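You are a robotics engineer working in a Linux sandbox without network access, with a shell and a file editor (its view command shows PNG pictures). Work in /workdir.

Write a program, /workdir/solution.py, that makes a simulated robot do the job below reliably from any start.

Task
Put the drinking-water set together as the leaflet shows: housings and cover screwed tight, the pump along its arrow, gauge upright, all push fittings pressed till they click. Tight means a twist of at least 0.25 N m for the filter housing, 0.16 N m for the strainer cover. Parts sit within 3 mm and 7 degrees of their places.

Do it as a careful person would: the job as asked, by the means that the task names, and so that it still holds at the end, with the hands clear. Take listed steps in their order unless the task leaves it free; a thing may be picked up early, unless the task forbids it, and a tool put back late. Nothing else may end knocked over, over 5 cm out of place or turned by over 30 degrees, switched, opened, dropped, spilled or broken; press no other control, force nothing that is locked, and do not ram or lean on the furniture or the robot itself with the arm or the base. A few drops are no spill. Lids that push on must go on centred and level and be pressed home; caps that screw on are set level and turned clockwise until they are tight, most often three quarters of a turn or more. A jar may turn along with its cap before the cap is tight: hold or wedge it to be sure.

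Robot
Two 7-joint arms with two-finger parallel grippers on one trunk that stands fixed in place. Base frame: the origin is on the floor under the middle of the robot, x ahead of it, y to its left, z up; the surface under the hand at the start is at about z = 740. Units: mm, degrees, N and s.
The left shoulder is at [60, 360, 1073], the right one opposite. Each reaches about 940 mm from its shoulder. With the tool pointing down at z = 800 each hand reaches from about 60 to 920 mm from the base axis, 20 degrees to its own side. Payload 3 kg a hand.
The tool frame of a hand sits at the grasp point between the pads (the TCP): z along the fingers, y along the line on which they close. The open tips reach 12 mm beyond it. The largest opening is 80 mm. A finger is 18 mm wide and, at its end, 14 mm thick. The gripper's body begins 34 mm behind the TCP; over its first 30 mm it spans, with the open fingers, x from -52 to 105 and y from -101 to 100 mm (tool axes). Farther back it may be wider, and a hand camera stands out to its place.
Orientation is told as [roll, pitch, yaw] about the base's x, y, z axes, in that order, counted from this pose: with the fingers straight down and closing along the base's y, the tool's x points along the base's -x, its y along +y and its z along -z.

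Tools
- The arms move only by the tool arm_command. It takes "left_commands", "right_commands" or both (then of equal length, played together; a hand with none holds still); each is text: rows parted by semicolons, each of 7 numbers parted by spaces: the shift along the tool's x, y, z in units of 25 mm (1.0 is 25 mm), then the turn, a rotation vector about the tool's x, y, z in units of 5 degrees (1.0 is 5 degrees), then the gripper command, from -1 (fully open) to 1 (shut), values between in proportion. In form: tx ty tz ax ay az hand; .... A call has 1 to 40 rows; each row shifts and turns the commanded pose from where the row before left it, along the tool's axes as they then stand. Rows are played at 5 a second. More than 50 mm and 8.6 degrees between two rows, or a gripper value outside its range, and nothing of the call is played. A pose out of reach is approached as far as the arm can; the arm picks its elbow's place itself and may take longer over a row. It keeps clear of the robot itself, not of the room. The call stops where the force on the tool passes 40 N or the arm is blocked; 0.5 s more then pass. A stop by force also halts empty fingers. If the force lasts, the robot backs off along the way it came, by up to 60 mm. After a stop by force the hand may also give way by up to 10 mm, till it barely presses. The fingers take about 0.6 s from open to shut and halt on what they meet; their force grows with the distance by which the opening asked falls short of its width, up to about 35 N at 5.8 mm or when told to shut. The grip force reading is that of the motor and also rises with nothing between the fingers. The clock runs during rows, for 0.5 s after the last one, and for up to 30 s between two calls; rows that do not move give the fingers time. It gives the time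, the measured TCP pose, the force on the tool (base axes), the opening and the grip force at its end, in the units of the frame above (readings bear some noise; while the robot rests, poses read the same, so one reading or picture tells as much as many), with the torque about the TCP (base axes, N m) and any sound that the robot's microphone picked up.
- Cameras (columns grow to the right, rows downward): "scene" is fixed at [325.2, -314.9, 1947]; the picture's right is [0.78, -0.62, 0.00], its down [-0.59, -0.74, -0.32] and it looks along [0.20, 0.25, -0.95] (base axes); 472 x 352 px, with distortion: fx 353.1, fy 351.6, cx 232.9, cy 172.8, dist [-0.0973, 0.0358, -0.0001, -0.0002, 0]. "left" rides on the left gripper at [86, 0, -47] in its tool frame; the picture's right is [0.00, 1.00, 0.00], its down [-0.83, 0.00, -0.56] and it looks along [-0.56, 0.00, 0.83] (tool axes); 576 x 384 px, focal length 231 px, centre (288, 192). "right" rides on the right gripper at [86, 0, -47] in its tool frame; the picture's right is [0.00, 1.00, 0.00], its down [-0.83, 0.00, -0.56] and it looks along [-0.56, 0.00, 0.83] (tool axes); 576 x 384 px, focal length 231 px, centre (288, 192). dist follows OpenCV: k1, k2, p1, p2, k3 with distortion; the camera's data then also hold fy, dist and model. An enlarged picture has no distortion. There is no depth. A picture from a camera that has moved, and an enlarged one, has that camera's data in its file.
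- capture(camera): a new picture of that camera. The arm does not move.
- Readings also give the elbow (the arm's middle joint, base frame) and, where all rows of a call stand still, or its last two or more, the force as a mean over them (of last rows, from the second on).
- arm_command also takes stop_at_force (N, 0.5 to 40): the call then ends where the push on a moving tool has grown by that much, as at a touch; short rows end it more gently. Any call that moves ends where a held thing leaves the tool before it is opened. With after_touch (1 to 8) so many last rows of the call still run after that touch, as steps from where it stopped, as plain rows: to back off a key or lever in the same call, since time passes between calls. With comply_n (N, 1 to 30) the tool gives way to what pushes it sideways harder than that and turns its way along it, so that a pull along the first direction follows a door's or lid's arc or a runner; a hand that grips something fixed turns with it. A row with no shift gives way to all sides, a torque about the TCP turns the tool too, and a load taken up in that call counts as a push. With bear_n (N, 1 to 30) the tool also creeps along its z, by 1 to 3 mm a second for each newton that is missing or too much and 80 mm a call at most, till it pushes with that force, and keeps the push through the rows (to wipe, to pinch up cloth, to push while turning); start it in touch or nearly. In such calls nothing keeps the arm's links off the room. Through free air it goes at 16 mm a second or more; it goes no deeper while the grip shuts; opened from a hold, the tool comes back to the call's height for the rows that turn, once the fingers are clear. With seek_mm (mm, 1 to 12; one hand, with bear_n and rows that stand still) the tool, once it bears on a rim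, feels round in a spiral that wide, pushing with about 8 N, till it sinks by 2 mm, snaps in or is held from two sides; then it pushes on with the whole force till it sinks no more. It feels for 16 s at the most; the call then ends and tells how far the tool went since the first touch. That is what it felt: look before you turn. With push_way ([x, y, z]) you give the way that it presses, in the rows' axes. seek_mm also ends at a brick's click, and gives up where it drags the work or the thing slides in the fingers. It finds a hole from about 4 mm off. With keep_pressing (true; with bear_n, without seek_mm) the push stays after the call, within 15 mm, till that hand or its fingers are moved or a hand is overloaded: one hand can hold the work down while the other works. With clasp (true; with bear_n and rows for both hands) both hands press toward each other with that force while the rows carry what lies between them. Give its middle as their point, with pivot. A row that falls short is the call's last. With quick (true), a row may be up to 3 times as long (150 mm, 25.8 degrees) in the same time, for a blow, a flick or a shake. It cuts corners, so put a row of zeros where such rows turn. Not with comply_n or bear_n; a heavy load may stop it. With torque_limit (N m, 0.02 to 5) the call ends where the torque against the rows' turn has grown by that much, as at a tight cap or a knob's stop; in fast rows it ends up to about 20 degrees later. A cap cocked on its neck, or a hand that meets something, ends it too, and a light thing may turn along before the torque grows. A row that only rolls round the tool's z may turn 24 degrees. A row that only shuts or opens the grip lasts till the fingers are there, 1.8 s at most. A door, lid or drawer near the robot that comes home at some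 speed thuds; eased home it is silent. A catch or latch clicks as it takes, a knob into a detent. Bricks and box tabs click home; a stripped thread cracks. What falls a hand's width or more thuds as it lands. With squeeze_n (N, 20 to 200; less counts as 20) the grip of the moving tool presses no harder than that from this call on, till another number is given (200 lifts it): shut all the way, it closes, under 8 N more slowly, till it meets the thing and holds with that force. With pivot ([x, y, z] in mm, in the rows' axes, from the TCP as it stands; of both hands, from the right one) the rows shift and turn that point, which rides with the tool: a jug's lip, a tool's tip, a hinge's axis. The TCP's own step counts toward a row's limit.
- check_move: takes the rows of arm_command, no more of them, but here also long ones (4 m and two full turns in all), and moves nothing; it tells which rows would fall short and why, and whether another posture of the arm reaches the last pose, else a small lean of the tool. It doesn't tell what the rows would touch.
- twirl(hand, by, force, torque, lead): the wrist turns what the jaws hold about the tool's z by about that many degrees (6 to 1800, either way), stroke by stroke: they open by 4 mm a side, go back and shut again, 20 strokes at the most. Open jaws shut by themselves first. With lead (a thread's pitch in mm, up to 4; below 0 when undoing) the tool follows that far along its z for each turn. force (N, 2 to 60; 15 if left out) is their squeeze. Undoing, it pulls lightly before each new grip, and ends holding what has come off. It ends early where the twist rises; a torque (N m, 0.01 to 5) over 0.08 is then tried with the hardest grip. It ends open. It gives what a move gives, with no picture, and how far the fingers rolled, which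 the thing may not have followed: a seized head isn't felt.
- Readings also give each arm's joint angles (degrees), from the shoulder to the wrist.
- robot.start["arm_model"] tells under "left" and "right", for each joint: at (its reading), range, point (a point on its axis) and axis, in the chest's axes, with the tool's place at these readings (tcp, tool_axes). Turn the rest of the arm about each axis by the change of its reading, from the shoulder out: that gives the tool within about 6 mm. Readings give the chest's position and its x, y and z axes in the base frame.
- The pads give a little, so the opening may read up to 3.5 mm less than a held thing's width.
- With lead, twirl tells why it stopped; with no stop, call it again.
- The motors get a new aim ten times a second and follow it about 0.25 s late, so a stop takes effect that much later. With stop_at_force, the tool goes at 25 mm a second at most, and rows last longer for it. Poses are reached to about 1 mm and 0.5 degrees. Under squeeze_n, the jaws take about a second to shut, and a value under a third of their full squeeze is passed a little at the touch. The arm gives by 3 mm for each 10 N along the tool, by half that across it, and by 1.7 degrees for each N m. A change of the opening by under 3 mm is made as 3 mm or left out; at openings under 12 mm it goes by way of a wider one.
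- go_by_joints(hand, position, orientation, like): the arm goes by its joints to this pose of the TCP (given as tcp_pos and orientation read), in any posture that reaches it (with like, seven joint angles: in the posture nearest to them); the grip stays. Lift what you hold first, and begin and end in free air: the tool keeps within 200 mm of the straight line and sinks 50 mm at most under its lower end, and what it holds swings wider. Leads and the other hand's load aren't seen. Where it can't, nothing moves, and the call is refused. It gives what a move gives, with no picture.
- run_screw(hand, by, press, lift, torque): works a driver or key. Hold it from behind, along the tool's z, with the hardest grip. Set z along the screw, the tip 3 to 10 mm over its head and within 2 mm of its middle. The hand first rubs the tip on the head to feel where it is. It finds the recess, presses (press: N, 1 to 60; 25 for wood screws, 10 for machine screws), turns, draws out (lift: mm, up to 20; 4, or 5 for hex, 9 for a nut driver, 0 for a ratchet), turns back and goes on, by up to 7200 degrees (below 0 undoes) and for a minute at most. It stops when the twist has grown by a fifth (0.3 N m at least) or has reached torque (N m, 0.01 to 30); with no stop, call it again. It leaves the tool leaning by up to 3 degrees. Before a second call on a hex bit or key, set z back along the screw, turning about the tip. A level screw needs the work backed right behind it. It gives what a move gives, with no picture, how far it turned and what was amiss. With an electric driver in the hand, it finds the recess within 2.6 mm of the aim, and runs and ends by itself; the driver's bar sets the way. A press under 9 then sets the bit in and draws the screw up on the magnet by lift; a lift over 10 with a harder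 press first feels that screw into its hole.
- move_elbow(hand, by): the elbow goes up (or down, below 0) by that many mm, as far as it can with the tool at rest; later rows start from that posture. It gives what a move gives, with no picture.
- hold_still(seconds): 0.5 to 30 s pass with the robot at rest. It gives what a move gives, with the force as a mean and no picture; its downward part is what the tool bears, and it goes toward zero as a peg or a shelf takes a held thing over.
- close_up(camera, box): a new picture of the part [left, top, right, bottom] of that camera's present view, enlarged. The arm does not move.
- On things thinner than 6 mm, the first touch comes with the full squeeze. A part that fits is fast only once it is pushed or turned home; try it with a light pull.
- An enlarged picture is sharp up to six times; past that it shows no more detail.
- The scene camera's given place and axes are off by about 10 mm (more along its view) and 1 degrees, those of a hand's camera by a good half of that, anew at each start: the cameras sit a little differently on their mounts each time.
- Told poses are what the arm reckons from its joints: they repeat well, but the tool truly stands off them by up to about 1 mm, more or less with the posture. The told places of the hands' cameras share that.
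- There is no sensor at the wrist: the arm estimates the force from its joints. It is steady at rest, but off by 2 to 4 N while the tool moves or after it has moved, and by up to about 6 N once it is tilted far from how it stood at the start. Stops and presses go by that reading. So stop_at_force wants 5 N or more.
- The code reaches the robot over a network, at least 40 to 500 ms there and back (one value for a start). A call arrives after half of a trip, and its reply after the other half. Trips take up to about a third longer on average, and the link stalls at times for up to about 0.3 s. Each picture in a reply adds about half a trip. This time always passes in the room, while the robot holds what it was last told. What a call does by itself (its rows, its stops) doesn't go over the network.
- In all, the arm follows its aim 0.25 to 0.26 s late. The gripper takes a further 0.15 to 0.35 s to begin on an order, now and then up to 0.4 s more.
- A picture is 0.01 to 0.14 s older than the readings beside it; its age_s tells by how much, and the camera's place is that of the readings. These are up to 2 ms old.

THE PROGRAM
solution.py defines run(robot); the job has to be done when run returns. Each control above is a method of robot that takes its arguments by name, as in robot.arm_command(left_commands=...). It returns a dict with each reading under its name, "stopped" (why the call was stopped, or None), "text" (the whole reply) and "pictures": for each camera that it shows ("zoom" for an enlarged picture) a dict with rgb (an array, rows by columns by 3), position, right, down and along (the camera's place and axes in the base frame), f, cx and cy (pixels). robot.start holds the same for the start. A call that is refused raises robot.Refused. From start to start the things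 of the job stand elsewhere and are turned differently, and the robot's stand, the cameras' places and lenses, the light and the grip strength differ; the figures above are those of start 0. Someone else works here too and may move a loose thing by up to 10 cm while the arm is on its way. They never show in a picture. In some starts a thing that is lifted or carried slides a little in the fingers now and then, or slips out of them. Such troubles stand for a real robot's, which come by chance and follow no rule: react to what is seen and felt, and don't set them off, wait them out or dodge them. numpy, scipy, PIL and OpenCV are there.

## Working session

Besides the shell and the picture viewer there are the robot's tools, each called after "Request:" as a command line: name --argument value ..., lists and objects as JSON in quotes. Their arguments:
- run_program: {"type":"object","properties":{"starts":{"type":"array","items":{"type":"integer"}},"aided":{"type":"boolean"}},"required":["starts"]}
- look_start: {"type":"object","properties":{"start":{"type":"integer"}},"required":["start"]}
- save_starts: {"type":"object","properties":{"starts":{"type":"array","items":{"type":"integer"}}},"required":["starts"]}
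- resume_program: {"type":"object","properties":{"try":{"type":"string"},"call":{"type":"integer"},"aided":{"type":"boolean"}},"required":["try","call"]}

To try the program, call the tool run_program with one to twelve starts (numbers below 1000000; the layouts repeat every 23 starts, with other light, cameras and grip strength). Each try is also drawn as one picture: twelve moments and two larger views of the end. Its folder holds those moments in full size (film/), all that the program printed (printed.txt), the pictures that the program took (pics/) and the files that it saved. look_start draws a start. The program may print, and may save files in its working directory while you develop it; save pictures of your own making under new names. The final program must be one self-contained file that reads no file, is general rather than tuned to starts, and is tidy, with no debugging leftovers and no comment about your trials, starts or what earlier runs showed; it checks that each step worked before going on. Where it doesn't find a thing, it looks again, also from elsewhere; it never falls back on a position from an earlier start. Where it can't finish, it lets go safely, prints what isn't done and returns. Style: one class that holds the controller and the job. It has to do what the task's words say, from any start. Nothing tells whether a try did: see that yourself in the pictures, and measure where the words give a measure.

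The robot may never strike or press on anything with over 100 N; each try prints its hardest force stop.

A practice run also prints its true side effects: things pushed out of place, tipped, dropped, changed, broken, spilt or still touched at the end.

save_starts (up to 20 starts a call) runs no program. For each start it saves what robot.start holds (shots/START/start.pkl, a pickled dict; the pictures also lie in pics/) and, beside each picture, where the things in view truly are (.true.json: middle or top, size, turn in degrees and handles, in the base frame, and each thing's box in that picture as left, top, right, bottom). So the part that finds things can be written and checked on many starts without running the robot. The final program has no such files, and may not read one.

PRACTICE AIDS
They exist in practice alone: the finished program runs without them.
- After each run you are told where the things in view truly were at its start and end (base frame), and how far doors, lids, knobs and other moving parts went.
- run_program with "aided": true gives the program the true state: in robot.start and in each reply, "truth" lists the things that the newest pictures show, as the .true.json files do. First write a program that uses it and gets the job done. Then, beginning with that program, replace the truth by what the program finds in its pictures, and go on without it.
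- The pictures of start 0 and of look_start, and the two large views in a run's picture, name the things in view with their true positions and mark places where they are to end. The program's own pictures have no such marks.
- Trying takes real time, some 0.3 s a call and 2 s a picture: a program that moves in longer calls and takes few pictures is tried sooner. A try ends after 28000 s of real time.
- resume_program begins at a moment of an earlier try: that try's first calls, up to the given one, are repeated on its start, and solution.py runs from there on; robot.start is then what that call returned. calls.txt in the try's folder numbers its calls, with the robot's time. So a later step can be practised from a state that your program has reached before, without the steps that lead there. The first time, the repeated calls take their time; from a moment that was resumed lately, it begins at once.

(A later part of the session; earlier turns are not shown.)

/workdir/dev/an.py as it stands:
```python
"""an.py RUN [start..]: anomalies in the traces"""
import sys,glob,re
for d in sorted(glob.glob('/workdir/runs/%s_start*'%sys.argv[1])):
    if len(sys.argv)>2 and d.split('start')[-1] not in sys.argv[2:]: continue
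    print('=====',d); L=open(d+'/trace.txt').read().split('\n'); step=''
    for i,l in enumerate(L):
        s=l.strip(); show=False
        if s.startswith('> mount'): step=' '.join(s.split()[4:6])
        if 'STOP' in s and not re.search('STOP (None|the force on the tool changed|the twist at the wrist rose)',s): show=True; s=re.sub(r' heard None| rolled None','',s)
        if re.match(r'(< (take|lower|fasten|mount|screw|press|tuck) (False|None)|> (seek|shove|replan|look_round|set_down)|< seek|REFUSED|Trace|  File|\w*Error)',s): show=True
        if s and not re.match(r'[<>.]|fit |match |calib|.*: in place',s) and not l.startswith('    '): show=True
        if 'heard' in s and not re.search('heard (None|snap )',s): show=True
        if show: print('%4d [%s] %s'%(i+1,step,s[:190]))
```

```bash
cd /workdir && cat src/40_find.py; cat /tmp/exp1.py; cat dev/mk.py dev/trace.py
```

```text
# ---------------------------------------------------------------- finding things

def plan_view(view, height, low, high, step):
    """The picture as laid on a level, rows along x and columns along y; where it is valid; the points."""
    xs, ys = (np.arange(a, b, step) for a, b in zip(low, high))
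    points = np.stack([*np.meshgrid(xs, ys, indexing="ij"), np.full((len(xs), len(ys)), height)], -1)
    spots = pixels(view, points).astype(np.float32)
    valid = in_picture(view, spots) & (cv2.remap(covered(view), spots, None, cv2.INTER_NEAREST) == 0)
    return cv2.remap(view.rgb, spots, None, cv2.INTER_LINEAR), valid, points


def fill(image, spots, value):
    spots = np.clip(spots, -4000, 4000)
    cv2.fillConvexPoly(image, cv2.convexHull(np.round(spots * 8).astype(np.int32)), value, shift=3)


def covered(view):
    """The pixels that the view's blockers cover."""
    mask = np.zeros(view.rgb.shape[:2], np.uint8)
    for solids, frame in view.blockers:
        for solid in solids:
            fill(mask, pixels(view, carry(frame, solid.corners)), 1)
    return mask


def find_plate(view):
    """A first guess of the plate's pose, from its pale outline and the dark frame of its tray."""
    step = 3.0
    plan, valid, points = plan_view(view, PLATE_TOP, (380, -600), (960, 500), step)
    pale = np.where(valid, np.log(plan.min(2) + 20), np.nan)
    grid = np.stack([*np.meshgrid(*[np.arange(-75, 76) * step] * 2, indexing="ij"), np.zeros((151, 151))], -1)
    rises = {(axis, sign): cv2.dilate(np.clip(np.nan_to_num(np.roll(pale, sign, axis) - np.roll(pale, -sign, axis)), 0, 0.15), np.ones((4, 4)))
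             for axis in (0, 1) for sign in (-1, 1)}
    best, frame = 0.0, None
    for yaw in range(-16, 17, 2):
        score = 0
        for centre, half in (((0, 0), PLATE.solids[0].half[:2]), ((FRONT, 0), (23, 44))):
            local = (grid @ turn(yaw * Z))[..., :2] - centre
            for (axis, sign), rise in rises.items():
                line = (np.abs(sign * local[..., axis] - half[axis]) < step / 2) & (np.abs(local[..., 1 - axis]) < half[1 - axis])
                score = score + cv2.filter2D(rise, -1, np.float32(line) / line.sum(), borderType=cv2.BORDER_CONSTANT)
        if score.max() > best:
            best, frame = score.max(), pose(points.reshape(-1, 3)[score.argmax()], turn(yaw * Z))
    return frame


MOUNT_SPREAD = np.array([7, 7, 7, 0.6, 0.6, 0.6])


def calibrate(views, plate):
    """The plate's pose and the error of a camera's mount, from views of the plate from several sides."""
    fits = [fit_pose([view], PLATE, plate, (10, 10, 6, 0.7, 0.7, 1.2), spans=(20, 10, 5, 3), guesses=1500) for view in views]
    good = [(view, fit) for view, fit in zip(views, fits) if fit.score > 0.42]
    if len(good) < 3:
        return None

    def arrange(values, view):
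        return plate @ nudge(values[:6]), view.told @ nudge(values[6:])

    def misses(values):
        gaps = [carry(inverse(arrange(values, view)[1]) @ arrange(values, view)[0], PLATE.hull[:8])
                - carry(inverse(view.camera) @ fit.frame, PLATE.hull[:8]) for view, fit in good]
        return np.r_[np.ravel(gaps) / 2, values / spread]

    spread = np.r_[20, 20, 0.5, 0.1, 0.1, 3, MOUNT_SPREAD]
    rough = least_squares(misses, np.zeros(12)).x
    fit = fit_edges([view for view, _ in good], PLATE, arrange, spread, spans=(4, 3, 2), start=rough, guesses=0)
    return Record(plate=plate @ nudge(fit.values[:6]), mount=nudge(fit.values[6:]), score=fit.score, values=fit.values, doubt=fit.doubt)


def resting(model, axes, middle, level):
    """The pose of a shape with these axes that rests on a level, its middle over a point."""
    place = np.append(middle[:2] - (axes @ model.middle)[:2], level - (model.hull @ axes[2]).min())
    return pose(place, axes)


def ramp(values, low, high):
    return np.clip((values - low) / (high - low), 0, 1)


COLOURS = ["grey", "red", "orange", "wood", "blue", "green", "white", "black", "clear", "paper"]


def paint(view, bench):
    """Gives a view, for each pixel, how much it is of each colour (-1 to 1), judged against the bare table."""
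    logs = np.log(cv2.GaussianBlur(view.rgb, (0, 0), 0.8) + 8)
    tones = np.stack([logs.mean(2), logs[..., 0] - logs[..., 1], logs[..., 2] - logs[..., 1]], -1)
    small = cv2.resize(tones, None, fx=0.125, fy=0.125, interpolation=cv2.INTER_NEAREST)
    grid = np.stack(np.meshgrid(*(np.arange(n) * 8 for n in small.shape[1::-1])), -1)
    ground = on_level(view, grid, TABLE)[..., :2]
    over = np.all((ground > bench[0]) & (ground < bench[1]), -1)
    view.free = (cv2.resize(np.uint8(over), tones.shape[1::-1], interpolation=cv2.INTER_NEAREST) > 0) & (covered(view) == 0)
    bare, u, v = view.free[::8, ::8], *np.moveaxis(grid / grid[-1, -1] * 2 - 1, -1, 0)
    terms = np.stack([u ** i * v ** j for i in range(5) for j in range(5 - i)], -1)
    table = usual = np.median(small[bare] if bare.sum() > 20 else small.reshape(-1, 3), 0)
    for leeway in (3, 2, 1.5, 1, 1, 1, 1):
        weight = (bare * np.exp(-(((small - table) / (0.2, 0.03, 0.04) / leeway) ** 2).sum(-1)))[..., None]
        weighted = (terms * weight).reshape(-1, terms.shape[-1]).T
        smooth = usual + terms @ np.linalg.solve(weighted @ terms.reshape(weighted.T.shape) + 0.1 * np.eye(len(weighted)),
                                                 weighted @ (small - usual).reshape(-1, 3))
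        table = smooth + cv2.GaussianBlur((small - smooth) * weight, (0, 0), 6) / (cv2.GaussianBlur(weight, (0, 0), 6)[..., None] + 0.02)
    light, a, b = np.moveaxis(tones - cv2.resize(table, tones.shape[1::-1]), -1, 0)
    vivid = np.hypot(a, b)
    red = ramp(a + 1.5 * b, 0.15, 0.4) * ramp(a, 0.3, 0.55)
    teal = cv2.GaussianBlur(np.clip(-a - 0.25 * np.maximum(b, 0), -0.02, 0.08), (0, 0), 1.5)
    streaks = cv2.GaussianBlur(np.abs(light - cv2.GaussianBlur(light, (0, 0), 2)), (0, 0), 2)
    teal += np.clip(streaks - 1.3 * np.percentile(streaks, 30), 0, 0.012) * ramp(teal, -0.002, 0.006)
    shares = [0.5 + 0 * a, red, ramp(a, 0.2, 0.42) * ramp(-b, 0.15, 0.35) * (1 - red), ramp(a, 0.09, 0.17) * ramp(-b, 0.15, 0.25) * (1 - red),
              ramp(b - a, 0.3, 0.55) * ramp(-a, 0.05, 0.2) * ramp(b, 0.1, 0.25), ramp(-a, 0.12, 0.25) * ramp(-b, 0.12, 0.25),
              ramp(light, 0.05, 0.28) * ramp(vivid, 0.2, 0.12), ramp(-light, 0.25, 0.5) * ramp(vivid, 0.55, 0.35),
              ramp(teal, 0.008, 0.03) * ramp(np.abs(light), 0.6, 0.4) * ramp(vivid, 0.35, 0.25),
              ramp(a - b, 0.04, 0.1) * ramp(vivid, 0.35, 0.25)]
    view.colours = np.float32(np.stack(shares) * 2 - 1)


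def render(view, model, frame, size, corner=(0, 0), scale=1.0):
    """The number of the colour that a shape shows in each pixel of a part of the picture; 255 beside it."""
    image = np.full(size[::-1], 255, np.uint8)
    eye = carry(inverse(frame), view.camera[:3, 3])
    for i in np.argsort([-norm(solid.centre - eye) for solid in model.solids]):
        marks = [mark for mark in model.marks if mark.bearer == i and (eye[2] - mark.corners[0, 2]) * mark.facing > 0]
        for face in [model.solids[i]] + marks:
            colour = face.colour.replace("pale", "grey" if abs(frame[2, 2]) > 0.5 else "white")
            fill(image, (pixels(view, carry(frame, face.corners)) - corner) * scale, COLOURS.index(colour))
    return image


def evidence(views, model, frame):
    """How far the colours speak for a shape at a pose: in mm2 of its seen area, and as a share of that area."""
    gains, areas = 0.0, 0.0
    for view in views:
        spots = pixels(view, carry(frame, model.hull))
        scale = view.f / max((carry(frame, model.middle) - view.camera[:3, 3]) @ view.camera[:3, 2], 30)
        border = int(min(2 + 4 * scale, 25))
        low = np.maximum(spots.min(0).astype(int) - border, 0)
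        high = np.minimum(spots.max(0).astype(int) + border + 1, view.rgb.shape[1::-1])
        window = slice(low[1], high[1]), slice(low[0], high[0])
        if np.any(high - low < 4) or not view.free[window].any():
            continue
        labels, free = render(view, model, frame, high - low, low), view.free[window]
        inside = np.uint8(labels < 255)
        counts = np.bincount((labels * inside).ravel(), minlength=len(COLOURS))
        counts[0] = 0
        if not counts.any():
            continue
        colours = view.colours[(slice(None), *window)]
        weights = (np.minimum(np.sqrt(counts.max() / np.maximum(counts, 1)), 3) * (counts > 0))[labels * inside] * free
        around = (cv2.dilate(inside, np.ones((2 * border - 1,) * 2)) > cv2.dilate(inside, np.ones((3, 3)))) & free
        gain = (np.take_along_axis(colours, (labels * inside)[None], 0)[0] * weights).sum()
        gains += (gain - 0.7 * np.maximum(colours[counts > 0].max(0)[around], 0).sum()) / max(scale, 1.0) ** 2
        areas += weights.sum() / max(scale, 1.0) ** 2
    return Record(gain=gains, share=gains / (areas + 0.1 * model.reach ** 2))


def top_points(model, axes):
    """Points on the upper side of a resting shape, counted from its middle's foot, and their colours."""
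    frame = resting(model, axes, np.zeros(2), 0)
    above = Record(camera=pose(1e4 * Z, DOWN), f=1e4, centre=np.array([150.0, 150.0]))
    labels = render(above, model, frame, (300, 300))
    inner = (cv2.erode(labels, np.ones((3, 3))) == cv2.dilate(labels, np.ones((3, 3)))) & (labels > 0) & (labels < 255)
    spots = np.random.default_rng(0).permutation(np.argwhere(inner))[:40]
    columns = on_level(above, spots[:, ::-1], 0)[:, None] + np.arange(120, 0, -1)[:, None] * Z
    first = np.argmax(distance_to(model.solids, carry(inverse(frame), columns)) < 0.5, 1)
    return columns[np.arange(len(spots)), first], labels[tuple(spots.T)]


def search(views, sort, rests, level, area, count=5):
    """Poses within the arms' range at which the views' colours speak for a thing of that sort."""
    step, model = 3.0, sort.shape
    grid = np.stack(np.meshgrid(*(np.arange(a, b, step) for a, b in zip(*area)), indexing="ij"), -1)
    rim_width = int(model.reach / step) + 2
    layers = {}

    def layer(colour, height):
        if (colour, height) not in layers:
            total, seen = 0, 0
            for view in views:
                spots = np.float32(pixels(view, np.dstack([grid, np.full(grid.shape[:2], level + height)])))
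                free = cv2.remap(np.float32(view.free), spots, None, cv2.INTER_NEAREST)
                total, seen = total + free * cv2.remap(view.colours[colour], spots, None, cv2.INTER_LINEAR), seen + free
            layers[colour, height] = np.pad(total / np.maximum(seen, 1), rim_width)
        return layers[colour, height]

    found = []
    for rest in rests:
        points, labels = top_points(model, rest)
        heights = np.round(points[:, 2] / 5) * 5
        repeats = sort.spins if abs(rest[2, 2]) > 0.99 else 1
        yaws = np.arange(0, 360 / repeats, np.clip(500 / model.reach, 3, 15))
        scores, guesses = [], []
        for yaw in yaws:
            shifts = np.round(points @ turn(-yaw * Z) / step).astype(int) + rim_width
            scores.append(sum(layer(label, height)[i:i + grid.shape[0], j:j + grid.shape[1]]
                              for (i, j, _), label, height in zip(shifts, labels, heights)) / len(points))
        best, which = np.max(scores, 0) * (shoulder_distance(grid) < 960), np.argmax(scores, 0)
        for _ in range(3 * count):
            cell = np.unravel_index(best.argmax(), best.shape)
            if best[cell] < 0.05:
                break
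            for back in (0, 180)[:1 + (repeats == 1)]:
                guesses.append(resting(model, turn((yaws[which[cell]] + back) * Z) @ rest, grid[cell], level))
            best[norm(grid - grid[cell]) < 0.6 * model.reach] = -1
        guesses = sorted((frame for frame in guesses if gap(views[0], model, frame) > -9), key=lambda frame: -evidence(views, model, frame).share)
        hits = (climb(views, model, frame) for frame in guesses)
        found += islice((hit for hit in hits if gap(views[0], model, hit.frame) > -6), count)
    return [hit for hit in found if hit.share > 0.1]


def gap(view, model, frame):
    """How far a shape at a pose keeps from the view's blockers."""
    return min(distance_to(solids, carry(inverse(place) @ frame, model.hull)).min() for solids, place in view.blockers)


def climb(views, model, frame):
    """Shifts and turns a resting pose for as long as its colours fit better."""
    best = evidence(views, model, frame)
    for size in (5.0, 2.0):
        for stride in np.diag([size, size, 0, 0, 0, 60 * size / model.reach])[[0, 1, 5] * 2]:
            for way in (stride, -stride):
                for _ in range(8):
                    about = pose(carry(frame, model.middle))
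                    moved = about @ nudge(way) @ inverse(about) @ frame
                    mark = evidence(views, model, moved)
                    if mark.gain <= best.gain + 1:
                        break
                    frame, best = moved, mark
    return Record(frame=frame, **vars(best))


ROUGH = (3, 3, 0.6, 0.2, 0.2, 5)


def on_table(sort, frame):
    """A measured pose, raised if it lies under the table's top."""
    return shifted(frame, max(0, TABLE - carry(frame, sort.shape.hull)[:, 2].min()) * Z)


def fit_part(views, sort, frame, spread, spans=(5, 2.5, 1.5), **options):
    return fit_pose(views, sort.shape, frame, spread, spans=spans, contrast=5 if sort.shape.clear else 12, **options)


def fit_twins(views, sort, frame, spread, **options):
    """The best fits near a pose and, where there is one, near the reversed pose that is easily taken for it."""
    middle, swap = pose(sort.shape.middle), X if sort.shape.clear else Z if sort is PUMP else None
    twins = [frame] + ([] if swap is None else [frame @ middle @ pose(axes=turn(180 * swap)) @ inverse(middle)])
    slides = (0, -4, 4) if sort.shape.clear and abs(frame[2, 2]) < 0.5 else (0,)
    return [max((fit_part(views, sort, twin @ pose(slide * Z), spread, **options) for slide in slides), key=lambda fit: fit.score)
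            for twin in twins]


def face_label(view, frame):
    """A gauge's pose, turned to where the blue label shows on its dial."""
    ring = np.array([circle(radius, (0, 0, 39), count=120) for radius in (11.5, 12.7, 14)])
    red, _, blue = cv2.remap(view.rgb, np.float32(pixels(view, carry(frame, ring))), None, cv2.INTER_LINEAR).mean(0).T
    blueness = np.maximum(blue - red - np.median(blue - red) - 10, 0) ** 2
    return frame @ pose(axes=turn(heading(-blueness @ ring[1]) * Z)) if blueness.sum() > 1000 else frame


def match(views, sort, rests, level, area):
    """The pose that colours and edges speak for most, and whether it is beyond doubt; None if nothing fits."""
    hits = search(views, sort, rests, level, area)
    for hit in hits:
        fit = fit_part(views, sort, hit.frame, ROUGH, (6, 3), guesses=100)
        hit.frame, hit.score = fit.frame, fit.score
        hit.sure = hit.score > 0.2 and hit.share > 0.45 if sort.shape.clear else hit.score > 0.31 and hit.share + hit.score > 0.66
    best = max(hits, key=lambda hit: hit.share + 1.5 * hit.score, default=None)
    if best:
        fits = fit_twins(views, sort, best.frame, ROUGH, guesses=100)[:1 + sort.shape.clear]
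        best.frame = on_table(sort, max(fits, key=lambda fit: fit.score).frame)
    return best


def find_leaflet(views, plate):
    """The leaflet's pose; it leans somewhere behind the plate."""
    guesses = [plate @ pose((x, y, TABLE - PLATE_TOP), LEAFLET.rests[0]) for x in range(120, 360, 40) for y in range(-240, 241, 60)]
    best = max(guesses, key=lambda frame: evidence(views, LEAFLET.shape, frame).gain)
    return fit_part(views, LEAFLET, climb(views, LEAFLET.shape, best).frame, (6, 6, 0.1, 0.1, 0.1, 2), (12, 6, 3))


def set_aside(views, solids, frame):
    """Keeps the pixels of a known thing out of later searches."""
    for view in views:
        mask = np.zeros(view.free.shape, np.uint8)
        for solid in solids:
            fill(mask, pixels(view, carry(frame, solid.corners)), 1)
        view.free &= cv2.dilate(mask, np.ones((3, 3))) == 0


def tuck(self, thing, step):
        seat, yaws = thing.frame, np.arange(0, 360, 15)
        tools, extras = self.goal_of(step, step.seat) @ pose(17.5 * Z, about(2, yaws) @ DOWN), np.zeros(len(yaws))
        for attempt in range(6):
            if attempt:
                number = self.go_to_best(tools, 47.0, self.others(thing), extras, above=35)
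                extras += 3 * ramp(np.abs(wrap(2 * (yaws - yaws[number]))), 150, 0)
                tool = pose(seat[:3, 3] + 17.5 * Z, tools[number, :3, :3])
                _p('yaw',yaws[number])
                self.settle(shifted(tool, 22 * Z))
                if self.line(shifted(tool, -2 * Z), 2, stop_at_force=9) and self.tool()[2, 3] > tool[2, 3] + 3:
                    self.play(np.zeros((2, 6)), bear_n=8, seek_mm=3)
                    _p(self.now['stopped'])
                self.line(shifted(tool, 50 * Z), 15)
            _LOUD[0]=1
            fit = fit_part([self.zoom(seat[:3, 3], 50, thing)], RING, seat, (1.5, 1.5, 1.5, 1, 1, 0.1))
            if fit.score > 0.38 and is_near(seat, fit.frame, 3, 4):
                return True
        return False
def experiment(s):
    s.hand='right'; s.openings['right']=47.
    th=min([t for t in s.things if t.sort is RING and t.loose],key=lambda t:t.frame[0,3]); st=STEPS[0]
    th.frame=s.goal_of(st,0.5)
    print(tuck(s,th,st))
"""mk.py [rundir call] [--until N] : builds a traced solution.py (optionally resuming from a saved state)"""
import sys,glob,pickle,re,os,py_compile
a=sys.argv[1:]; until=99
if '--until' in a: i=a.index('--until'); until=int(a[i+1]); del a[i:i+2]
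res=''; exp=''
if '--exp' in a: i=a.index('--exp'); exp=open(a[i+1]).read(); del a[i:i+2]
if a:
    d=glob.glob('/workdir/runs/%s*'%a[0])[0]; st=pickle.load(open(glob.glob(d+'/**/state%04d.pkl'%int(a[1]),recursive=True)[0],'rb')); st['calls']=int(a[1])
    st['first']=sum(1 for n,f,l,loose in st['things'] if not loose)-4
    for h in ('mounts','plates'): st[h]={k:v.tolist() for k,v in st[h].items()}
    res=pickle.dumps(st,protocol=2) and None
    import numpy as np
    for h in ('mounts','plates'): st[h]={k:np.array(v) for k,v in st[h].items()}
    res=pickle.dumps(st).hex()
src=''.join(open(f).read() for f in sorted(glob.glob('/workdir/src/*.py')))
open('/workdir/solution.py','w').write(src+open('/workdir/dev/trace.py').read()+'RESUME=%r\nUNTIL=%d\n'%(res,until)+exp)
py_compile.compile('/workdir/solution.py',doraise=True)


# ---------------- dev tracing
import time as _time, pickle as _pickle, traceback as _tb
np.set_printoptions(precision=1, suppress=True, linewidth=220)
_D = [0]
_N = [0]
_PIC = [0]
def _f(fr):
    if fr is None: return 'None'
    return '%s ax%s yaw%.0f' % (fr[:3, 3], np.round(fr[:3, 2] * 100), heading(fr[:3, 0]))
def _desc(t): return '%d%s%s' % (round(angle_between(t[:3, 2], -Z)), '' if abs(t[2, 0]) < .05 else 'h' if t[2, 0] > 0 else 'l', 'r' if abs(t[2, 1]) > .1 else '')
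import builtins as _b
_LOG = []
def _p(*a):
    with open('trace.txt', 'a') as f: f.write('  ' * _D[0] + ' '.join(str(x) for x in a) + '\n')
def print(*a):
    with open('trace.txt', 'a') as f: f.write(' '.join(str(x) for x in a) + '\n')
    if not str(a[0]).endswith('in place'): _b.print(*a)
def _wrap(name, before=None, after=None):
    old = getattr(Assembler, name)
    def new(s, *a, **k):
        if before: _p('>', name, 't=%.0f c=%d' % (s.now['time'], _N[0]), before(s, *a, **k))
        _D[0] += 1
        try: r = old(s, *a, **k)
        finally: _D[0] -= 1
        if after: _p('<', name, after(s, r, *a, **k))
        return r
    setattr(Assembler, name, new)
_oldcall = Assembler.call
def _call(s, control, **k):
    _N[0] += 1
    try: r = _oldcall(s, control, **k)
    except s.robot.Refused as e:
        _p('REFUSED', control, e); raise
    o = {a: b for a, b in k.items() if not a.endswith('commands') and a not in ('position', 'orientation', 'like', 'hand')}
    if r or s.now.get('heard') or control == 'twirl' or 'bear_n' in o or 'squeeze_n' in o:
        _p('.', control, o, 'c=%d t=%.1f' % (_N[0], s.now['time']), 'tcp', s.read('tcp_pos'), 'F', s.read('force'), 'w', s.read('grip_width'), 'heard', s.now.get('heard'), 'rolled', s.now.get('fingers rolled'), 'STOP', r and r.split(': ')[-1][:48])
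    return r
Assembler.call = _call
_oldview = Assembler.view_of
def _view(s, p):
    _N[0] += 1; _PIC[0] += 1
    return _oldview(s, p)
Assembler.view_of = _view
_LOUD = [0]
_oldfit = fit_pose
_FITS = []
def fit_pose(views, model, frame, spread, **k):
    r = _oldfit(views, model, frame, spread, **k)
    if _LOUD[0]:
        _p('fit pic%d' % _PIC[0], 'plate' if model is PLATE else '', 'score %.2f n%d' % (r.score, r.count), r.values)
        v = views[0]
        im = np.clip(v.rgb[:, :, ::-1], 0, 255).astype('u1').copy()
        for q in seen_edges(v, model, r.frame).spots: cv2.circle(im, tuple((q * 8).round().astype(int).tolist()), 5, (0, 255, 255), -1, cv2.LINE_AA, 3)
        _FITS.append(1); cv2.imwrite('f%03d_%d.jpg' % (_PIC[0], len(_FITS)), im, [1, 80])
    return r
def _loud(name):
    old = getattr(Assembler, name)
    def new(s, *a, **k):
        _LOUD[0] += 1
        try: return old(s, *a, **k)
        finally: _LOUD[0] -= 1
    setattr(Assembler, name, new)
for _n in ('measure', 'sight_seat', 'check_hold', 'tuck'): _loud(_n)
def _state(s):
    return dict(mounts=s.mounts, plates=s.plates, bench=s.bench, hand=s.hand, openings=s.openings, things=[(t.sort.name, t.frame, t.lost, t.loose) for t in s.things])
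def _save(s, *a, **k):
    _pickle.dump(_state(s), open('state%04d.pkl' % _N[0], 'wb')); return ''
_wrap('survey', lambda s: '', lambda s, r: _save(s) + str({h: (s.mounts[h][:3, 3], turn_of(s.mounts[h][:3, :3]), _f(s.plates[h])) for h in SIDES}) + ''.join('\n    %s %s' % (t.sort.name, _f(t.frame)) for t in s.things))
_wrap('mount', lambda s, st: _save(s) + '%d %s' % (st.number, st.sort.name), lambda s, r, st: r)
_wrap('bring', lambda s, l: '%s %s %s>%s mode %d cost %.1f last %s from %s to %s' % (l.thing.sort.name, l.hand, _desc(l.tool), _desc(l.target @ l.hold.frame), l.mode, l.cost, l.last, _f(l.thing.frame), _f(l.target)), lambda s, r, l: r)
_wrap('shove', lambda s, p: '%s %s %s open %d by %s' % (p.thing.sort.name, p.hand, _desc(p.tool), p.opening, (p.target - p.thing.frame)[:3, 3]), lambda s, r, p: _f(p.thing.frame))
_wrap('take', None, lambda s, r, l: '%s %s w %s' % (r, _f(l.thing.frame), s.read('grip_width')))
_wrap('seek', lambda s, t: t.sort.name, lambda s, r, t: '%s %s' % (t.lost, _f(t.frame)))
_wrap('lower', None, lambda s, r, tool, *a: '%s off %s F %s' % (r, (s.tool() - tool)[:3, 3], s.read('force')))
_wrap('tuck', lambda s, *a: '', lambda s, r, *a: r)
_wrap('fasten', None, lambda s, r, t, st: '%s %s' % (r, carry(inverse(s.goal_of(st, st.seat, s.plates[s.hand])), t.frame[:3, 3])))
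_wrap('replan_held', lambda s, l, lay: 'grip off %s %s' % ((s.held.grip - l.hold.frame)[:3, 3], turn_of(l.hold.frame[:3, :3].T @ s.held.grip[:3, :3])), lambda s, r, l, lay: l.last)
_wrap('screw', lambda s, *a: '', lambda s, r, *a: r)
_wrap('press', lambda s, *a: '', lambda s, r, *a: r)
_wrap('set_down', lambda s: '')
_wrap('look_round', lambda s, p, *a: p)
_oldmatch = match
def match(views, sort, *a):
    h = _oldmatch(views, sort, *a)
    _p('match', sort.name, h and '%.2f %.2f %s %s' % (h.share, h.score, h.sure, _f(h.frame)))
    return h
_oldcal = calibrate
def calibrate(v, p):
    r = _oldcal(v, p); _p('calibrate', len(v), r and (r.score, r.values, np.sqrt(np.diag(r.doubt)))); return r
_KINDS = {k.name: k for k in [BASE, LEAFLET] + SEARCH_ORDER}
def run(robot):
    s = Assembler(robot)
    try:
        if RESUME:
            st = _pickle.loads(bytes.fromhex(RESUME))
            def survey():
                s.mounts, s.plates, s.bench, s.hand, s.openings, s.floor = st['mounts'], st['plates'], st['bench'], st['hand'], st['openings'], TABLE
                for name, fr, lost, loose in st['things']:
                    s.note(_KINDS[name], fr); s.things[-1].lost, s.things[-1].loose = lost, loose
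            s.survey = survey
            _N[0] = st['calls']
            if st['first']: s.clear_the_back = lambda: None
        else: st = dict(first=0)
        old = s.mount
        s.mount = lambda step: old(step) if st['first'] <= step.number < UNTIL else step.number == UNTIL and _save(s) or True
        if 'experiment' in globals(): s.survey(); experiment(s)
        else: s.run()
    except Exception:
        print(_tb.format_exc())
    print('cpu %.0f calls %d' % (_time.process_time(), _N[0]))
```

```bash
cd /workdir && ls runs | tail -12; sed -n 1,140p runs/049_start26/trace.txt 2>/dev/null | cut -c1-230 | grep -v "^ *match" | sed -n 20,120p
```

```text
046_start3
046_start8
047_start3
048_start19
049_start26
049_start27
049_start28
049_start32
049_start35
049_start42
050_start35
051_start26
    white cartridge [782.4  73.9 740.2] ax[  0.   0. 100.] yaw6
    strainer mesh [833.1 -19.2 740. ] ax[ -0.  -0. 100.] yaw-15
    filter housing [ 676.4 -418.9  767.5] ax[ 98. -19.   0.] yaw-9
    filter housing [477.5 143.3 767.6] ax[93. 38. -0.] yaw-155
    filter housing [ 922.9 -554.   767.6] ax[14. 99. -0.] yaw-98
    strainer cover [483.1   6.5 761. ] ax[77. 64.  0.] yaw37
> bring t=51 c=32 blue hose tail right 0>0 mode 39 cost 9.5 last False from [ 781.4 -229.2  749. ] ax[88. 48.  0.] yaw28 to [500.4 -98.2 749. ] ax[-87. -50.   0.] yaw-150
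    fit pic16  score 0.72 n344 [ 0.3  0.2  0.5  0.1 -0.2  0.1]
    . arm_command {'squeeze_n': 200} c=40 t=95.2 tcp [ 799.8 -219.1  754.1] F [-0.7 -2.3  0.4] w 16.5 heard None rolled None STOP None
  < take True [ 781.7 -229.   749.3] ax[88. 48.  1.] yaw29 w 16.5
  fit pic17  score 0.64 n198 [-0.  -0.1 -0.2 -0.  -0.4 -0. ]
  fit pic17  score 0.63 n198 [-0.3 -0.1 -0.1 -0.  -0.6 -0. ]
    . arm_command {'stop_at_force': 7} c=49 t=110.0 tcp [ 482.8 -108.1  753.6] F [-0.7 -1.4  0.5] w 16.5 heard None rolled None STOP the force on the tool changed by as much as was 
  < lower True off [0.3 0.5 0.2] F [-0.7 -1.4  0.5]
< bring False
> bring t=113 c=52 strainer mesh right 30h>30h mode 26 cost 6.8 last False from [833.1 -19.2 740. ] ax[ -0.  -0. 100.] yaw-15 to [ 520. -180.  740.] ax[  0.  -0. 100.] yaw-165
    fit pic18  score 0.60 n108 [-1.   0.2  0.1  0.   0.1  0. ]
    . arm_command {'squeeze_n': 20} c=66 t=131.5 tcp [832.2 -18.9 769.1] F [ 0.8 -0.8  0.4] w 22.4 heard None rolled None STOP None
  < take True [832.  -19.  740.1] ax[  0.  -0. 100.] yaw-15 w 22.4
  fit pic19  score 0.56 n80 [-0.7 -0.   0.1  0.  -0.2  0. ]
  fit pic19  score 0.56 n77 [-0.6 -0.1  0.1 -0.1 -0.4 -0. ]
    . arm_command {'stop_at_force': 7} c=75 t=145.4 tcp [ 519.3 -179.2  769.2] F [-1.  -0.7  0.2] w 22.4 heard None rolled None STOP the force on the tool changed by as much as was 
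  < lower True off [-0.1  0.9 -0.2] F [-1.  -0.7  0.2]
< bring False
> mount t=149 c=78 0 seal ring
  > bring t=149 c=78 seal ring right 30h>30h mode 18 cost 2.9 last True from [503.2 276.7 748.1] ax[  0.  -0. 100.] yaw-21 to [ 712.5 -238.   779.4] ax[  0.  -0. 100.] yaw-90
      fit pic20  score 0.89 n192 [ 0.1  0.2 -0.8  0.   0.   0. ]
      . arm_command {'squeeze_n': 200} c=88 t=163.1 tcp [503.5 276.8 756.7] F [-0.3 -1.2  2.5] w 36.3 heard None rolled None STOP None
    < take True [503.3 276.9 747.3] ax[  0.  -0. 100.] yaw-21 w 36.3
    fit pic21  score 0.70 n178 [ 0.2 -0.1  1.1 -0.  -0.9  0. ]
    fit pic21  score 0.71 n179 [-0.2 -0.1  1.6 -0.  -2.   0.1]
    fit pic21 plate score 0.74 n98 [-0.6 -0.   0.6  0.   0.   0. ]
    < lower True off [ 0.1  0.4 -2.6] F [-1.5 -1.5 -0.1]
  < bring True
    > tuck t=180 c=100 
      fit pic22  score 0.25 n159 [-1.8  0.5 -0.3 -0.2 -0.   0. ]
      . arm_command {'stop_at_force': 9} c=109 t=190.1 tcp [ 712.3 -237.6  795.9] F [-0.3 -0.3  0. ] w 46.7 heard None rolled None STOP the force on the tool changed by as much as was 
      fit pic23  score 0.20 n132 [-0.4  3.1  2.3 -0.6  0.1  0. ]
      . arm_command {'stop_at_force': 9} c=118 t=199.9 tcp [ 712.5 -237.5  801.7] F [-1.1  0.2 -1.6] w 46.7 heard None rolled None STOP the force on the tool changed by as much as was 
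      fit pic24  score 0.27 n147 [ 1.8 -0.2 -0.  -0.   0.9 -0. ]
      . arm_command {'stop_at_force': 9} c=127 t=211.0 tcp [ 712.4 -239.   800.6] F [-1.1  0.5 -1.7] w 46.7 heard None rolled None STOP the force on the tool changed by as much as was 
      fit pic25  score 0.34 n139 [-0.3  2.1 -0.1 -0.5 -0.1  0. ]
      . arm_command {'stop_at_force': 9} c=136 t=222.1 tcp [ 713.1 -237.9  794.8] F [-1.9  0.   0.1] w 46.7 heard None rolled None STOP the force on the tool changed by as much as was 
      fit pic26  score 0.13 n148 [ 0.1  0.   0.6 -0.2  0.   0. ]
      . arm_command {'stop_at_force': 9} c=145 t=231.8 tcp [ 712.3 -237.3  794.3] F [-1.9  0.3  0.7] w 46.7 heard None rolled None STOP the force on the tool changed by as much as was 
      fit pic27  score 0.24 n128 [-0.   3.8  1.8 -0.7  0.5  0. ]
    < tuck False
    > seek t=233 c=147 seal ring
looking for the seal ring
      > look_round t=233 c=147 [ 711.9 -238.   740. ]
    < seek True [ 711.9 -238.   763.9] ax[  0.  -0. 100.] yaw-90
  < fasten False [ 0.5 -0.   1.5]
< mount False
> mount t=286 c=182 1 seal ring
  > bring t=286 c=182 seal ring left 0>0 mode 1 cost 1.9 last True from [682.2 264.2 747.6] ax[  0.  -0. 100.] yaw10 to [712.8 -62.  779.5] ax[  0.  -0. 100.] yaw105
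      fit pic44  score 0.83 n201 [ 0.6 -0.5 -0.7  0.   0.  -0. ]
      . arm_command {'squeeze_n': 200} c=192 t=299.0 tcp [682.7 263.6 753.1] F [0.5 1.6 1.9] w 34.4 heard None rolled None STOP None
    < take True [682.8 263.6 747. ] ax[  0.  -0. 100.] yaw10 w 34.4
    fit pic45  score 0.58 n181 [ 0.5 -0.4 -0.3 -0.1 -0.  -0.1]
    fit pic45  score 0.60 n179 [-3.3 -0.2  3.3  0.   4.6  0.3]
    fit pic45 plate score 0.64 n360 [-0.3 -1.   0.2  0.   0.  -0. ]
    < lower True off [ 0.1 -0.3 -2.5] F [-1.2  2.6  2. ]
  < bring True
    > tuck t=315 c=204 
      fit pic46  score 0.74 n106 [-0.3  0.2 -0.3 -0.  -0.3 -0. ]
    < tuck True
  < fasten True [-0.2 -1.   0.2]
< mount True
seal ring: in place
> mount t=315 c=205 2 seal ring
  > bring t=315 c=205 seal ring left 30h>30h mode 5 cost 2.9 last True from [592.7 270.4 747.7] ax[  0.  -0. 100.] yaw-8 to [ 712.6 -150.   779.4] ax[  0.  -0. 100.] yaw-15
      fit pic47  score 0.91 n192 [ 0.5 -0.  -0.9  0.  -0.  -0. ]
      . arm_command {'squeeze_n': 200} c=217 t=329.0 tcp [593.7 270.6 755.8] F [-0.9  1.8  0.9] w 34.4 heard None rolled None STOP None
    < take True [593.3 270.4 746.9] ax[ -0.  -0. 100.] yaw-8 w 34.4
    fit pic48  score 0.72 n176 [-0.3 -0.6 -0.1 -0.1 -0.3  0.7]
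    fit pic48  score 0.73 n174 [-0.5 -0.6  0.1 -0.3 -0.8  1.1]
    fit pic48 plate score 0.62 n191 [ 0.8  0.6  0.4  0.   0.  -0. ]
    < lower True off [-0.3  0.1 -2.9] F [-3.   1.9  3.6]
  < bring True
    > tuck t=346 c=228 
      fit pic49  score 0.77 n127 [-1.1 -0.1 -0.9  0.   0.3  0. ]
    < tuck True
  < fasten True [0.8 0.6 0.4]
< mount True
seal ring: in place
> mount t=346 c=229 3 white cartridge
  > bring t=346 c=229 white cartridge left 15h>15h mode 3 cost 0.7 last True from [782.4  73.9 740.2] ax[  0.   0. 100.] yaw6 to [712.8 -62.  784.5] ax[  0.  -0. 100.] yaw15
      fit pic50  score 0.84 n243 [-0.4 -0.4 -1.1 -0.2  0.2  0. ]
      . arm_command {'squeeze_n': 20} c=241 t=360.0 tcp [782.1  73.8 795.6] F [-1.2  1.5  1. ] w 33.4 heard None rolled None STOP None
    < take True [781.9  73.4 740.1] ax[  0.   0. 100.] yaw6 w 33.4
    fit pic51  score 0.73 n218 [-1.  -0.9  1.1  0.4  1.2  0.1]
    fit pic51  score 0.75 n218 [-1.1 -0.9  1.2  0.4  1.2  0.1]
    fit pic51 plate score 0.60 n424 [ 0.2 -0.2  0.3 -0.  -0.  -0.1]
      . arm_command {'stop_at_force': 7} c=250 t=371.1 tcp [712.9 -62.3 839.5] F [-1.3  0.3  2.5] w 33.2 heard None rolled None STOP the force on the tool changed by as much as was 
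    < lower True off [ 0.1  0.6 -1.3] F [-1.3  0.3  2.5]
  < bring True
```

```bash
cd /workdir && ls runs/049_start26 | head -20; sed -n 92,112p runs/049_start26/calls.txt | cut -c1-260
```

```text
calls.txt
f016_1.jpg
f017_2.jpg
f017_3.jpg
f018_4.jpg
f019_5.jpg
f019_6.jpg
f020_7.jpg
f021_10.jpg
f021_8.jpg
f021_9.jpg
f022_11.jpg
f023_12.jpg
f024_13.jpg
f025_14.jpg
f026_15.jpg
f027_16.jpg
f044_17.jpg
f045_18.jpg
f045_19.jpg
92 170.3 s arm_command
93 170.4 s close_up
94 171.4 s arm_command
95 172.2 s arm_command
96 173.0 s arm_command
97 177.0 s arm_command
98 178.4 s arm_command
99 179.6 s arm_command
100 180.4 s arm_command
101 180.5 s close_up
102 181.4 s arm_command
103 182.8 s arm_command
104 184.4 s go_by_joints
105 185.6 s arm_command
106 186.4 s arm_command
107 187.2 s arm_command
108 188.0 s arm_command
109 190.1 s arm_command
110 191.4 s arm_command
111 191.5 s close_up
112 192.5 s arm_command
```

```bash
cd /workdir && cat dev/replay.py; sed -n 1,40p dev/lib.py; ls runs/049_start26/pics | sed -n 40,64p; grep -c . dev/an.py; grep -l "> tuck" runs/04*/trace.txt | while read f; do echo $f; awk '/> tuck/{p=1;n=0;s=""} p{s=s"\n"$0; if($0~/fit pic/)n++} /< tuck/{p=0; if(n>1)print s}' $f | cut -c1-130; done
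```

```text
"""helpers to replay searches on a run's pictures"""
import sys; sys.path.insert(0,'/workdir/dev')
from lib import *
K={k.name:k for k in [BASE,LEAFLET]+SEARCH_ORDER}
def state(d,n=None):
    fs=sorted(glob.glob('/workdir/runs/%s/state*.pkl'%d)); st=pickle.load(open(fs[0] if n is None else '/workdir/runs/%s/state%04d.pkl'%(d,n),'rb'))
    s=Assembler(Record(start={})); s.mounts,s.plates,s.bench=st['mounts'],st['plates'],st['bench']
    for name,fr,lost,loose in st['things']:
        s.note(K[name],fr); s.things[-1].lost,s.things[-1].loose=lost,loose
    return s
def view(s,f):
    h='left' if 'left' in f else 'right'
    v=make_view(load(f),s.mounts[h]); v.blockers=[(finger_solids(80,1.5),v.told@inverse(CAMERA))]; return v
def pics(d,lo=1,hi=9999): return [f for f in sorted(glob.glob('/workdir/runs/%s/pics/*t.png'%d)) if lo<=int(os.path.basename(f).split('_')[0])<=hi]
def fr(f): return '%s ax%s yaw%.0f'%(f[:3,3].round(1),np.round(f[:3,2]*100),heading(f[:3,0]))
import glob,json,os,sys,time,pickle
_src=''.join(open(f).read() for f in sorted(glob.glob('/workdir/src/*.py')))
open('/tmp/_built.py','w').write(_src)
exec(compile(_src,'/tmp/_built.py','exec'))
np.set_printoptions(precision=2,suppress=True,linewidth=200)
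def load(f):
    d=json.load(open(f[:-4]+'.json')); d={k:np.array(v) if isinstance(v,list) else v for k,v in d.items()}
    d['rgb']=cv2.imread(f)[:,:,::-1].copy(); return d
def overlay(view,items,scale=1,gain=1.0):
    im=cv2.resize(np.clip(view.rgb[:,:,::-1]*gain,0,255).astype('u1'),None,fx=scale,fy=scale,interpolation=cv2.INTER_CUBIC)
    for m,fr in items:
        e=seen_edges(view,m,fr)
        for s in e.spots: cv2.circle(im,tuple((((s+.5)*scale-.5)*8).round().astype(int).tolist()),6,(0,255,255),-1,cv2.LINE_AA,3)
    return im
def mont(ims,cols,out='/tmp/m.png',scale=1.0):
    ims=[cv2.imread(i) if isinstance(i,str) else i for i in ims]
    h,w=ims[0].shape[:2]
    ims=[cv2.resize(i,(int(w*scale),int(h*scale)),interpolation=cv2.INTER_AREA if scale<1 else cv2.INTER_CUBIC) for i in ims]
    while len(ims)%cols: ims.append(ims[0]*0)
    cv2.imwrite(out,np.vstack([np.hstack(ims[i:i+cols]) for i in range(0,len(ims),cols)]))
def fit_dims(views,build,dims,frame,spread,viewspread=(.5,.5,.5,.1,.1,.1),spans=(4,3,2,1.5,1.2,1),sd=1.5,contrast=12,mountspread=None,fixed=()):
    """dev: fit dimensions, pose, per-view errors"""
    names=[k for k in dims if k not in fixed]; dims=dict(dims); d0=dict(dims); n=len(names)
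    groups={}
    gi=[groups.setdefault(tuple(v.told[:3,3].round(-1)),len(groups)) for v in views]
    G=len(groups); x=np.zeros(n+12+6*G)
    sp=np.r_[[sd]*n,np.maximum(spread,1e-3),mountspread or [1e-3]*6,list(viewspread)*G]
    base=[v.camera.copy() for v in views]
    def cam(x,i): return base[i]@nudge(x[n+6:n+12])@nudge(x[n+12+6*gi[i]:n+18+6*gi[i]])
    def fr(x): return shifted(pose(frame[:3,3],turn(x[n+3:n+6])@frame[:3,:3]),x[n:n+3])
    def mk(x): return build(Record(**{**d0,**{k:d0[k]+x[j] for j,k in enumerate(names)}}))
    for span in spans:
        m=mk(x); ms=[]
        for j in range(n):
            y=x.copy(); y[j]+=1e-4; ms.append(mk(y))
        R=[];Pl=[];W=[];F=[]
        for i,v in enumerate(views):
            v.camera=cam(x,i); f=fr(x); e=seen_edges(v,m,f)
            if len(e.points)<4: continue
            J=np.zeros((len(e.points),len(x))); eye=carry(inverse(f),v.camera[:3,3])
056_zoom.png
070_zoom.json
070_zoom.png
087_zoom.json
087_zoom.png
1004_zoom.json
1004_zoom.png
1016_zoom.json
1016_zoom.png
101_zoom.json
101_zoom.png
1023_zoom.json
1023_zoom.png
1029_zoom.json
1029_zoom.png
1041_zoom.json
1041_zoom.png
1053_zoom.json
1053_zoom.png
1061_zoom.json
1061_zoom.png
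1066_zoom.json
1066_zoom.png
1079_zoom.json
1079_zoom.png
13
runs/041_start10/trace.txt
runs/041_start3/trace.txt
runs/041_start4/trace.txt
runs/041_start6/trace.txt
runs/045_start3/trace.txt

  > tuck t=238 c=183 
    fit pic15  score 0.25 n151 [-1.4  1.1  0.4 -0.5  0.1  0. ]
    . arm_command {'stop_at_force': 9} c=191 t=246.0 tcp [ 712.3 -150.4  796. ] F [-0.3  1.4  2.5] w 47.4 heard None rolled None S
    fit pic16  score 0.12 n148 [-0.   0.5 -0.4 -0.   0.1 -0. ]
    . arm_command {'stop_at_force': 9} c=200 t=257.3 tcp [ 711.5 -150.4  781. ] F [-0.7  0.7  3.5] w 47.4 heard None rolled None S
    fit pic17  score 0.75 n107 [ 0.1 -1.2 -0.7 -0.1 -0.   0. ]
  < tuck True
runs/046_start14/trace.txt

    > tuck t=106 c=51 
      fit pic18  score 0.26 n150 [-0.8  1.3 -0.1 -0.  -0.1  0. ]
      fit pic19  score 0.69 n147 [-1.3 -0.4  0.4  0.2  0.  -0. ]
    < tuck True
runs/046_start15/trace.txt
runs/046_start19/trace.txt
runs/046_start3/trace.txt

    > tuck t=116 c=59 
      fit pic18  score 0.32 n162 [-2.3  0.2 -0.5 -0.3  0.1  0. ]
      . arm_command {'stop_at_force': 9} c=68 t=124.5 tcp [ 712.3 -238.1  797.7] F [-1.5  0.2  0.7] w 46.8 heard None rolled None 
      fit pic19  score 0.16 n137 [-0.1  2.5  1.  -0.2  0.   0. ]
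      . arm_command {'stop_at_force': 9} c=77 t=133.8 tcp [ 712.1 -238.6  800.6] F [-1.   1.1  1.2] w 46.8 heard None rolled None 
      fit pic20  score 0.33 n149 [ 0.7 -0.2  1.1  0.4 -0.  -0. ]
      . arm_command {'stop_at_force': 9} c=86 t=144.8 tcp [ 711.7 -237.6  795. ] F [-0.2  1.3  0.9] w 46.8 heard None rolled None 
      fit pic21  score 0.20 n147 [-0.2  1.3 -0.1 -0.3 -0.   0. ]
      fit pic22  score 0.63 n134 [ 0.1 -0.1 -0.7  0.4  0.  -0. ]
    < tuck True
runs/046_start8/trace.txt
runs/048_start19/trace.txt

  > tuck t=218 c=92 
    fit pic1  score 0.25 n161 [ 0.   1.9 -0.2 -0.2 -0.   0. ]
    . arm_command {'stop_at_force': 9} c=98 t=225.2 tcp [ 712.8 -249.4  798.5] F [ 0.3 -0.4  2.4] w 47.5 heard None rolled None ST
    fit pic2  score 0.16 n141 [ 1.5  1.4  0.6 -0.   0.1 -0. ]
    fit pic3  score 0.68 n146 [ 0.4 -0.7  0.1 -0.  -0.3  0. ]
  < tuck True
runs/049_start26/trace.txt

    > tuck t=180 c=100 
      fit pic22  score 0.25 n159 [-1.8  0.5 -0.3 -0.2 -0.   0. ]
      . arm_command {'stop_at_force': 9} c=109 t=190.1 tcp [ 712.3 -237.6  795.9] F [-0.3 -0.3  0. ] w 46.7 heard None rolled None
      fit pic23  score 0.20 n132 [-0.4  3.1  2.3 -0.6  0.1  0. ]
      . arm_command {'stop_at_force': 9} c=118 t=199.9 tcp [ 712.5 -237.5  801.7] F [-1.1  0.2 -1.6] w 46.7 heard None rolled None
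      fit pic24  score 0.27 n147 [ 1.8 -0.2 -0.  -0.   0.9 -0. ]
      . arm_command {'stop_at_force': 9} c=127 t=211.0 tcp [ 712.4 -239.   800.6] F [-1.1  0.5 -1.7] w 46.7 heard None rolled None
      fit pic25  score 0.34 n139 [-0.3  2.1 -0.1 -0.5 -0.1  0. ]
      . arm_command {'stop_at_force': 9} c=136 t=222.1 tcp [ 713.1 -237.9  794.8] F [-1.9  0.   0.1] w 46.7 heard None rolled None
      fit pic26  score 0.13 n148 [ 0.1  0.   0.6 -0.2  0.   0. ]
      . arm_command {'stop_at_force': 9} c=145 t=231.8 tcp [ 712.3 -237.3  794.3] F [-1.9  0.3  0.7] w 46.7 heard None rolled None
      fit pic27  score 0.24 n128 [-0.   3.8  1.8 -0.7  0.5  0. ]
    < tuck False
runs/049_start27/trace.txt
runs/049_start28/trace.txt
runs/049_start32/trace.txt

    > tuck t=114 c=57 
      fit pic18  score 0.28 n152 [0.3 1.4 0.9 0.3 0.3 0. ]
      . arm_command {'stop_at_force': 9} c=67 t=130.2 tcp [ 713.3 -137.1  781.4] F [0.6 0.  3.2] w 47.0 heard None rolled None STO
      fit pic19  score 0.70 n148 [ 0.4 -0.8  0.6  0.  -0.1 -0. ]
    < tuck True
runs/049_start35/trace.txt

    > tuck t=109 c=53 
      fit pic18  score 0.25 n161 [-0.4  1.   0.2 -0.1 -0.1  0. ]
      fit pic19  score 0.71 n147 [ 1.3 -0.2 -0.9  0.1  0.  -0. ]
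    < tuck True

    > tuck t=158 c=85 
      fit pic22  score 0.23 n169 [ 1.2 -1.2  0.4 -0.1  0.2 -0. ]
      . arm_command {'stop_at_force': 9} c=91 t=165.2 tcp [713.6  38.4 798. ] F [3.1 1.6 4. ] w 47.3 heard None rolled None STOP t
      fit pic23  score 0.20 n150 [-0.1 -2.   1.   0.3  0.2 -0. ]
      . arm_command {'stop_at_force': 9} c=99 t=175.1 tcp [713.3  37.4 795.5] F [0.8 2.2 0.5] w 47.1 heard None rolled None STOP t
      fit pic24  score 0.23 n153 [-2.7 -1.3  3.  -0.1  0.2  0. ]
      fit pic25  score 0.59 n146 [-0.4  1.4 -1.9 -0.5 -0.1 -0. ]
    < tuck True
runs/049_start42/trace.txt
```

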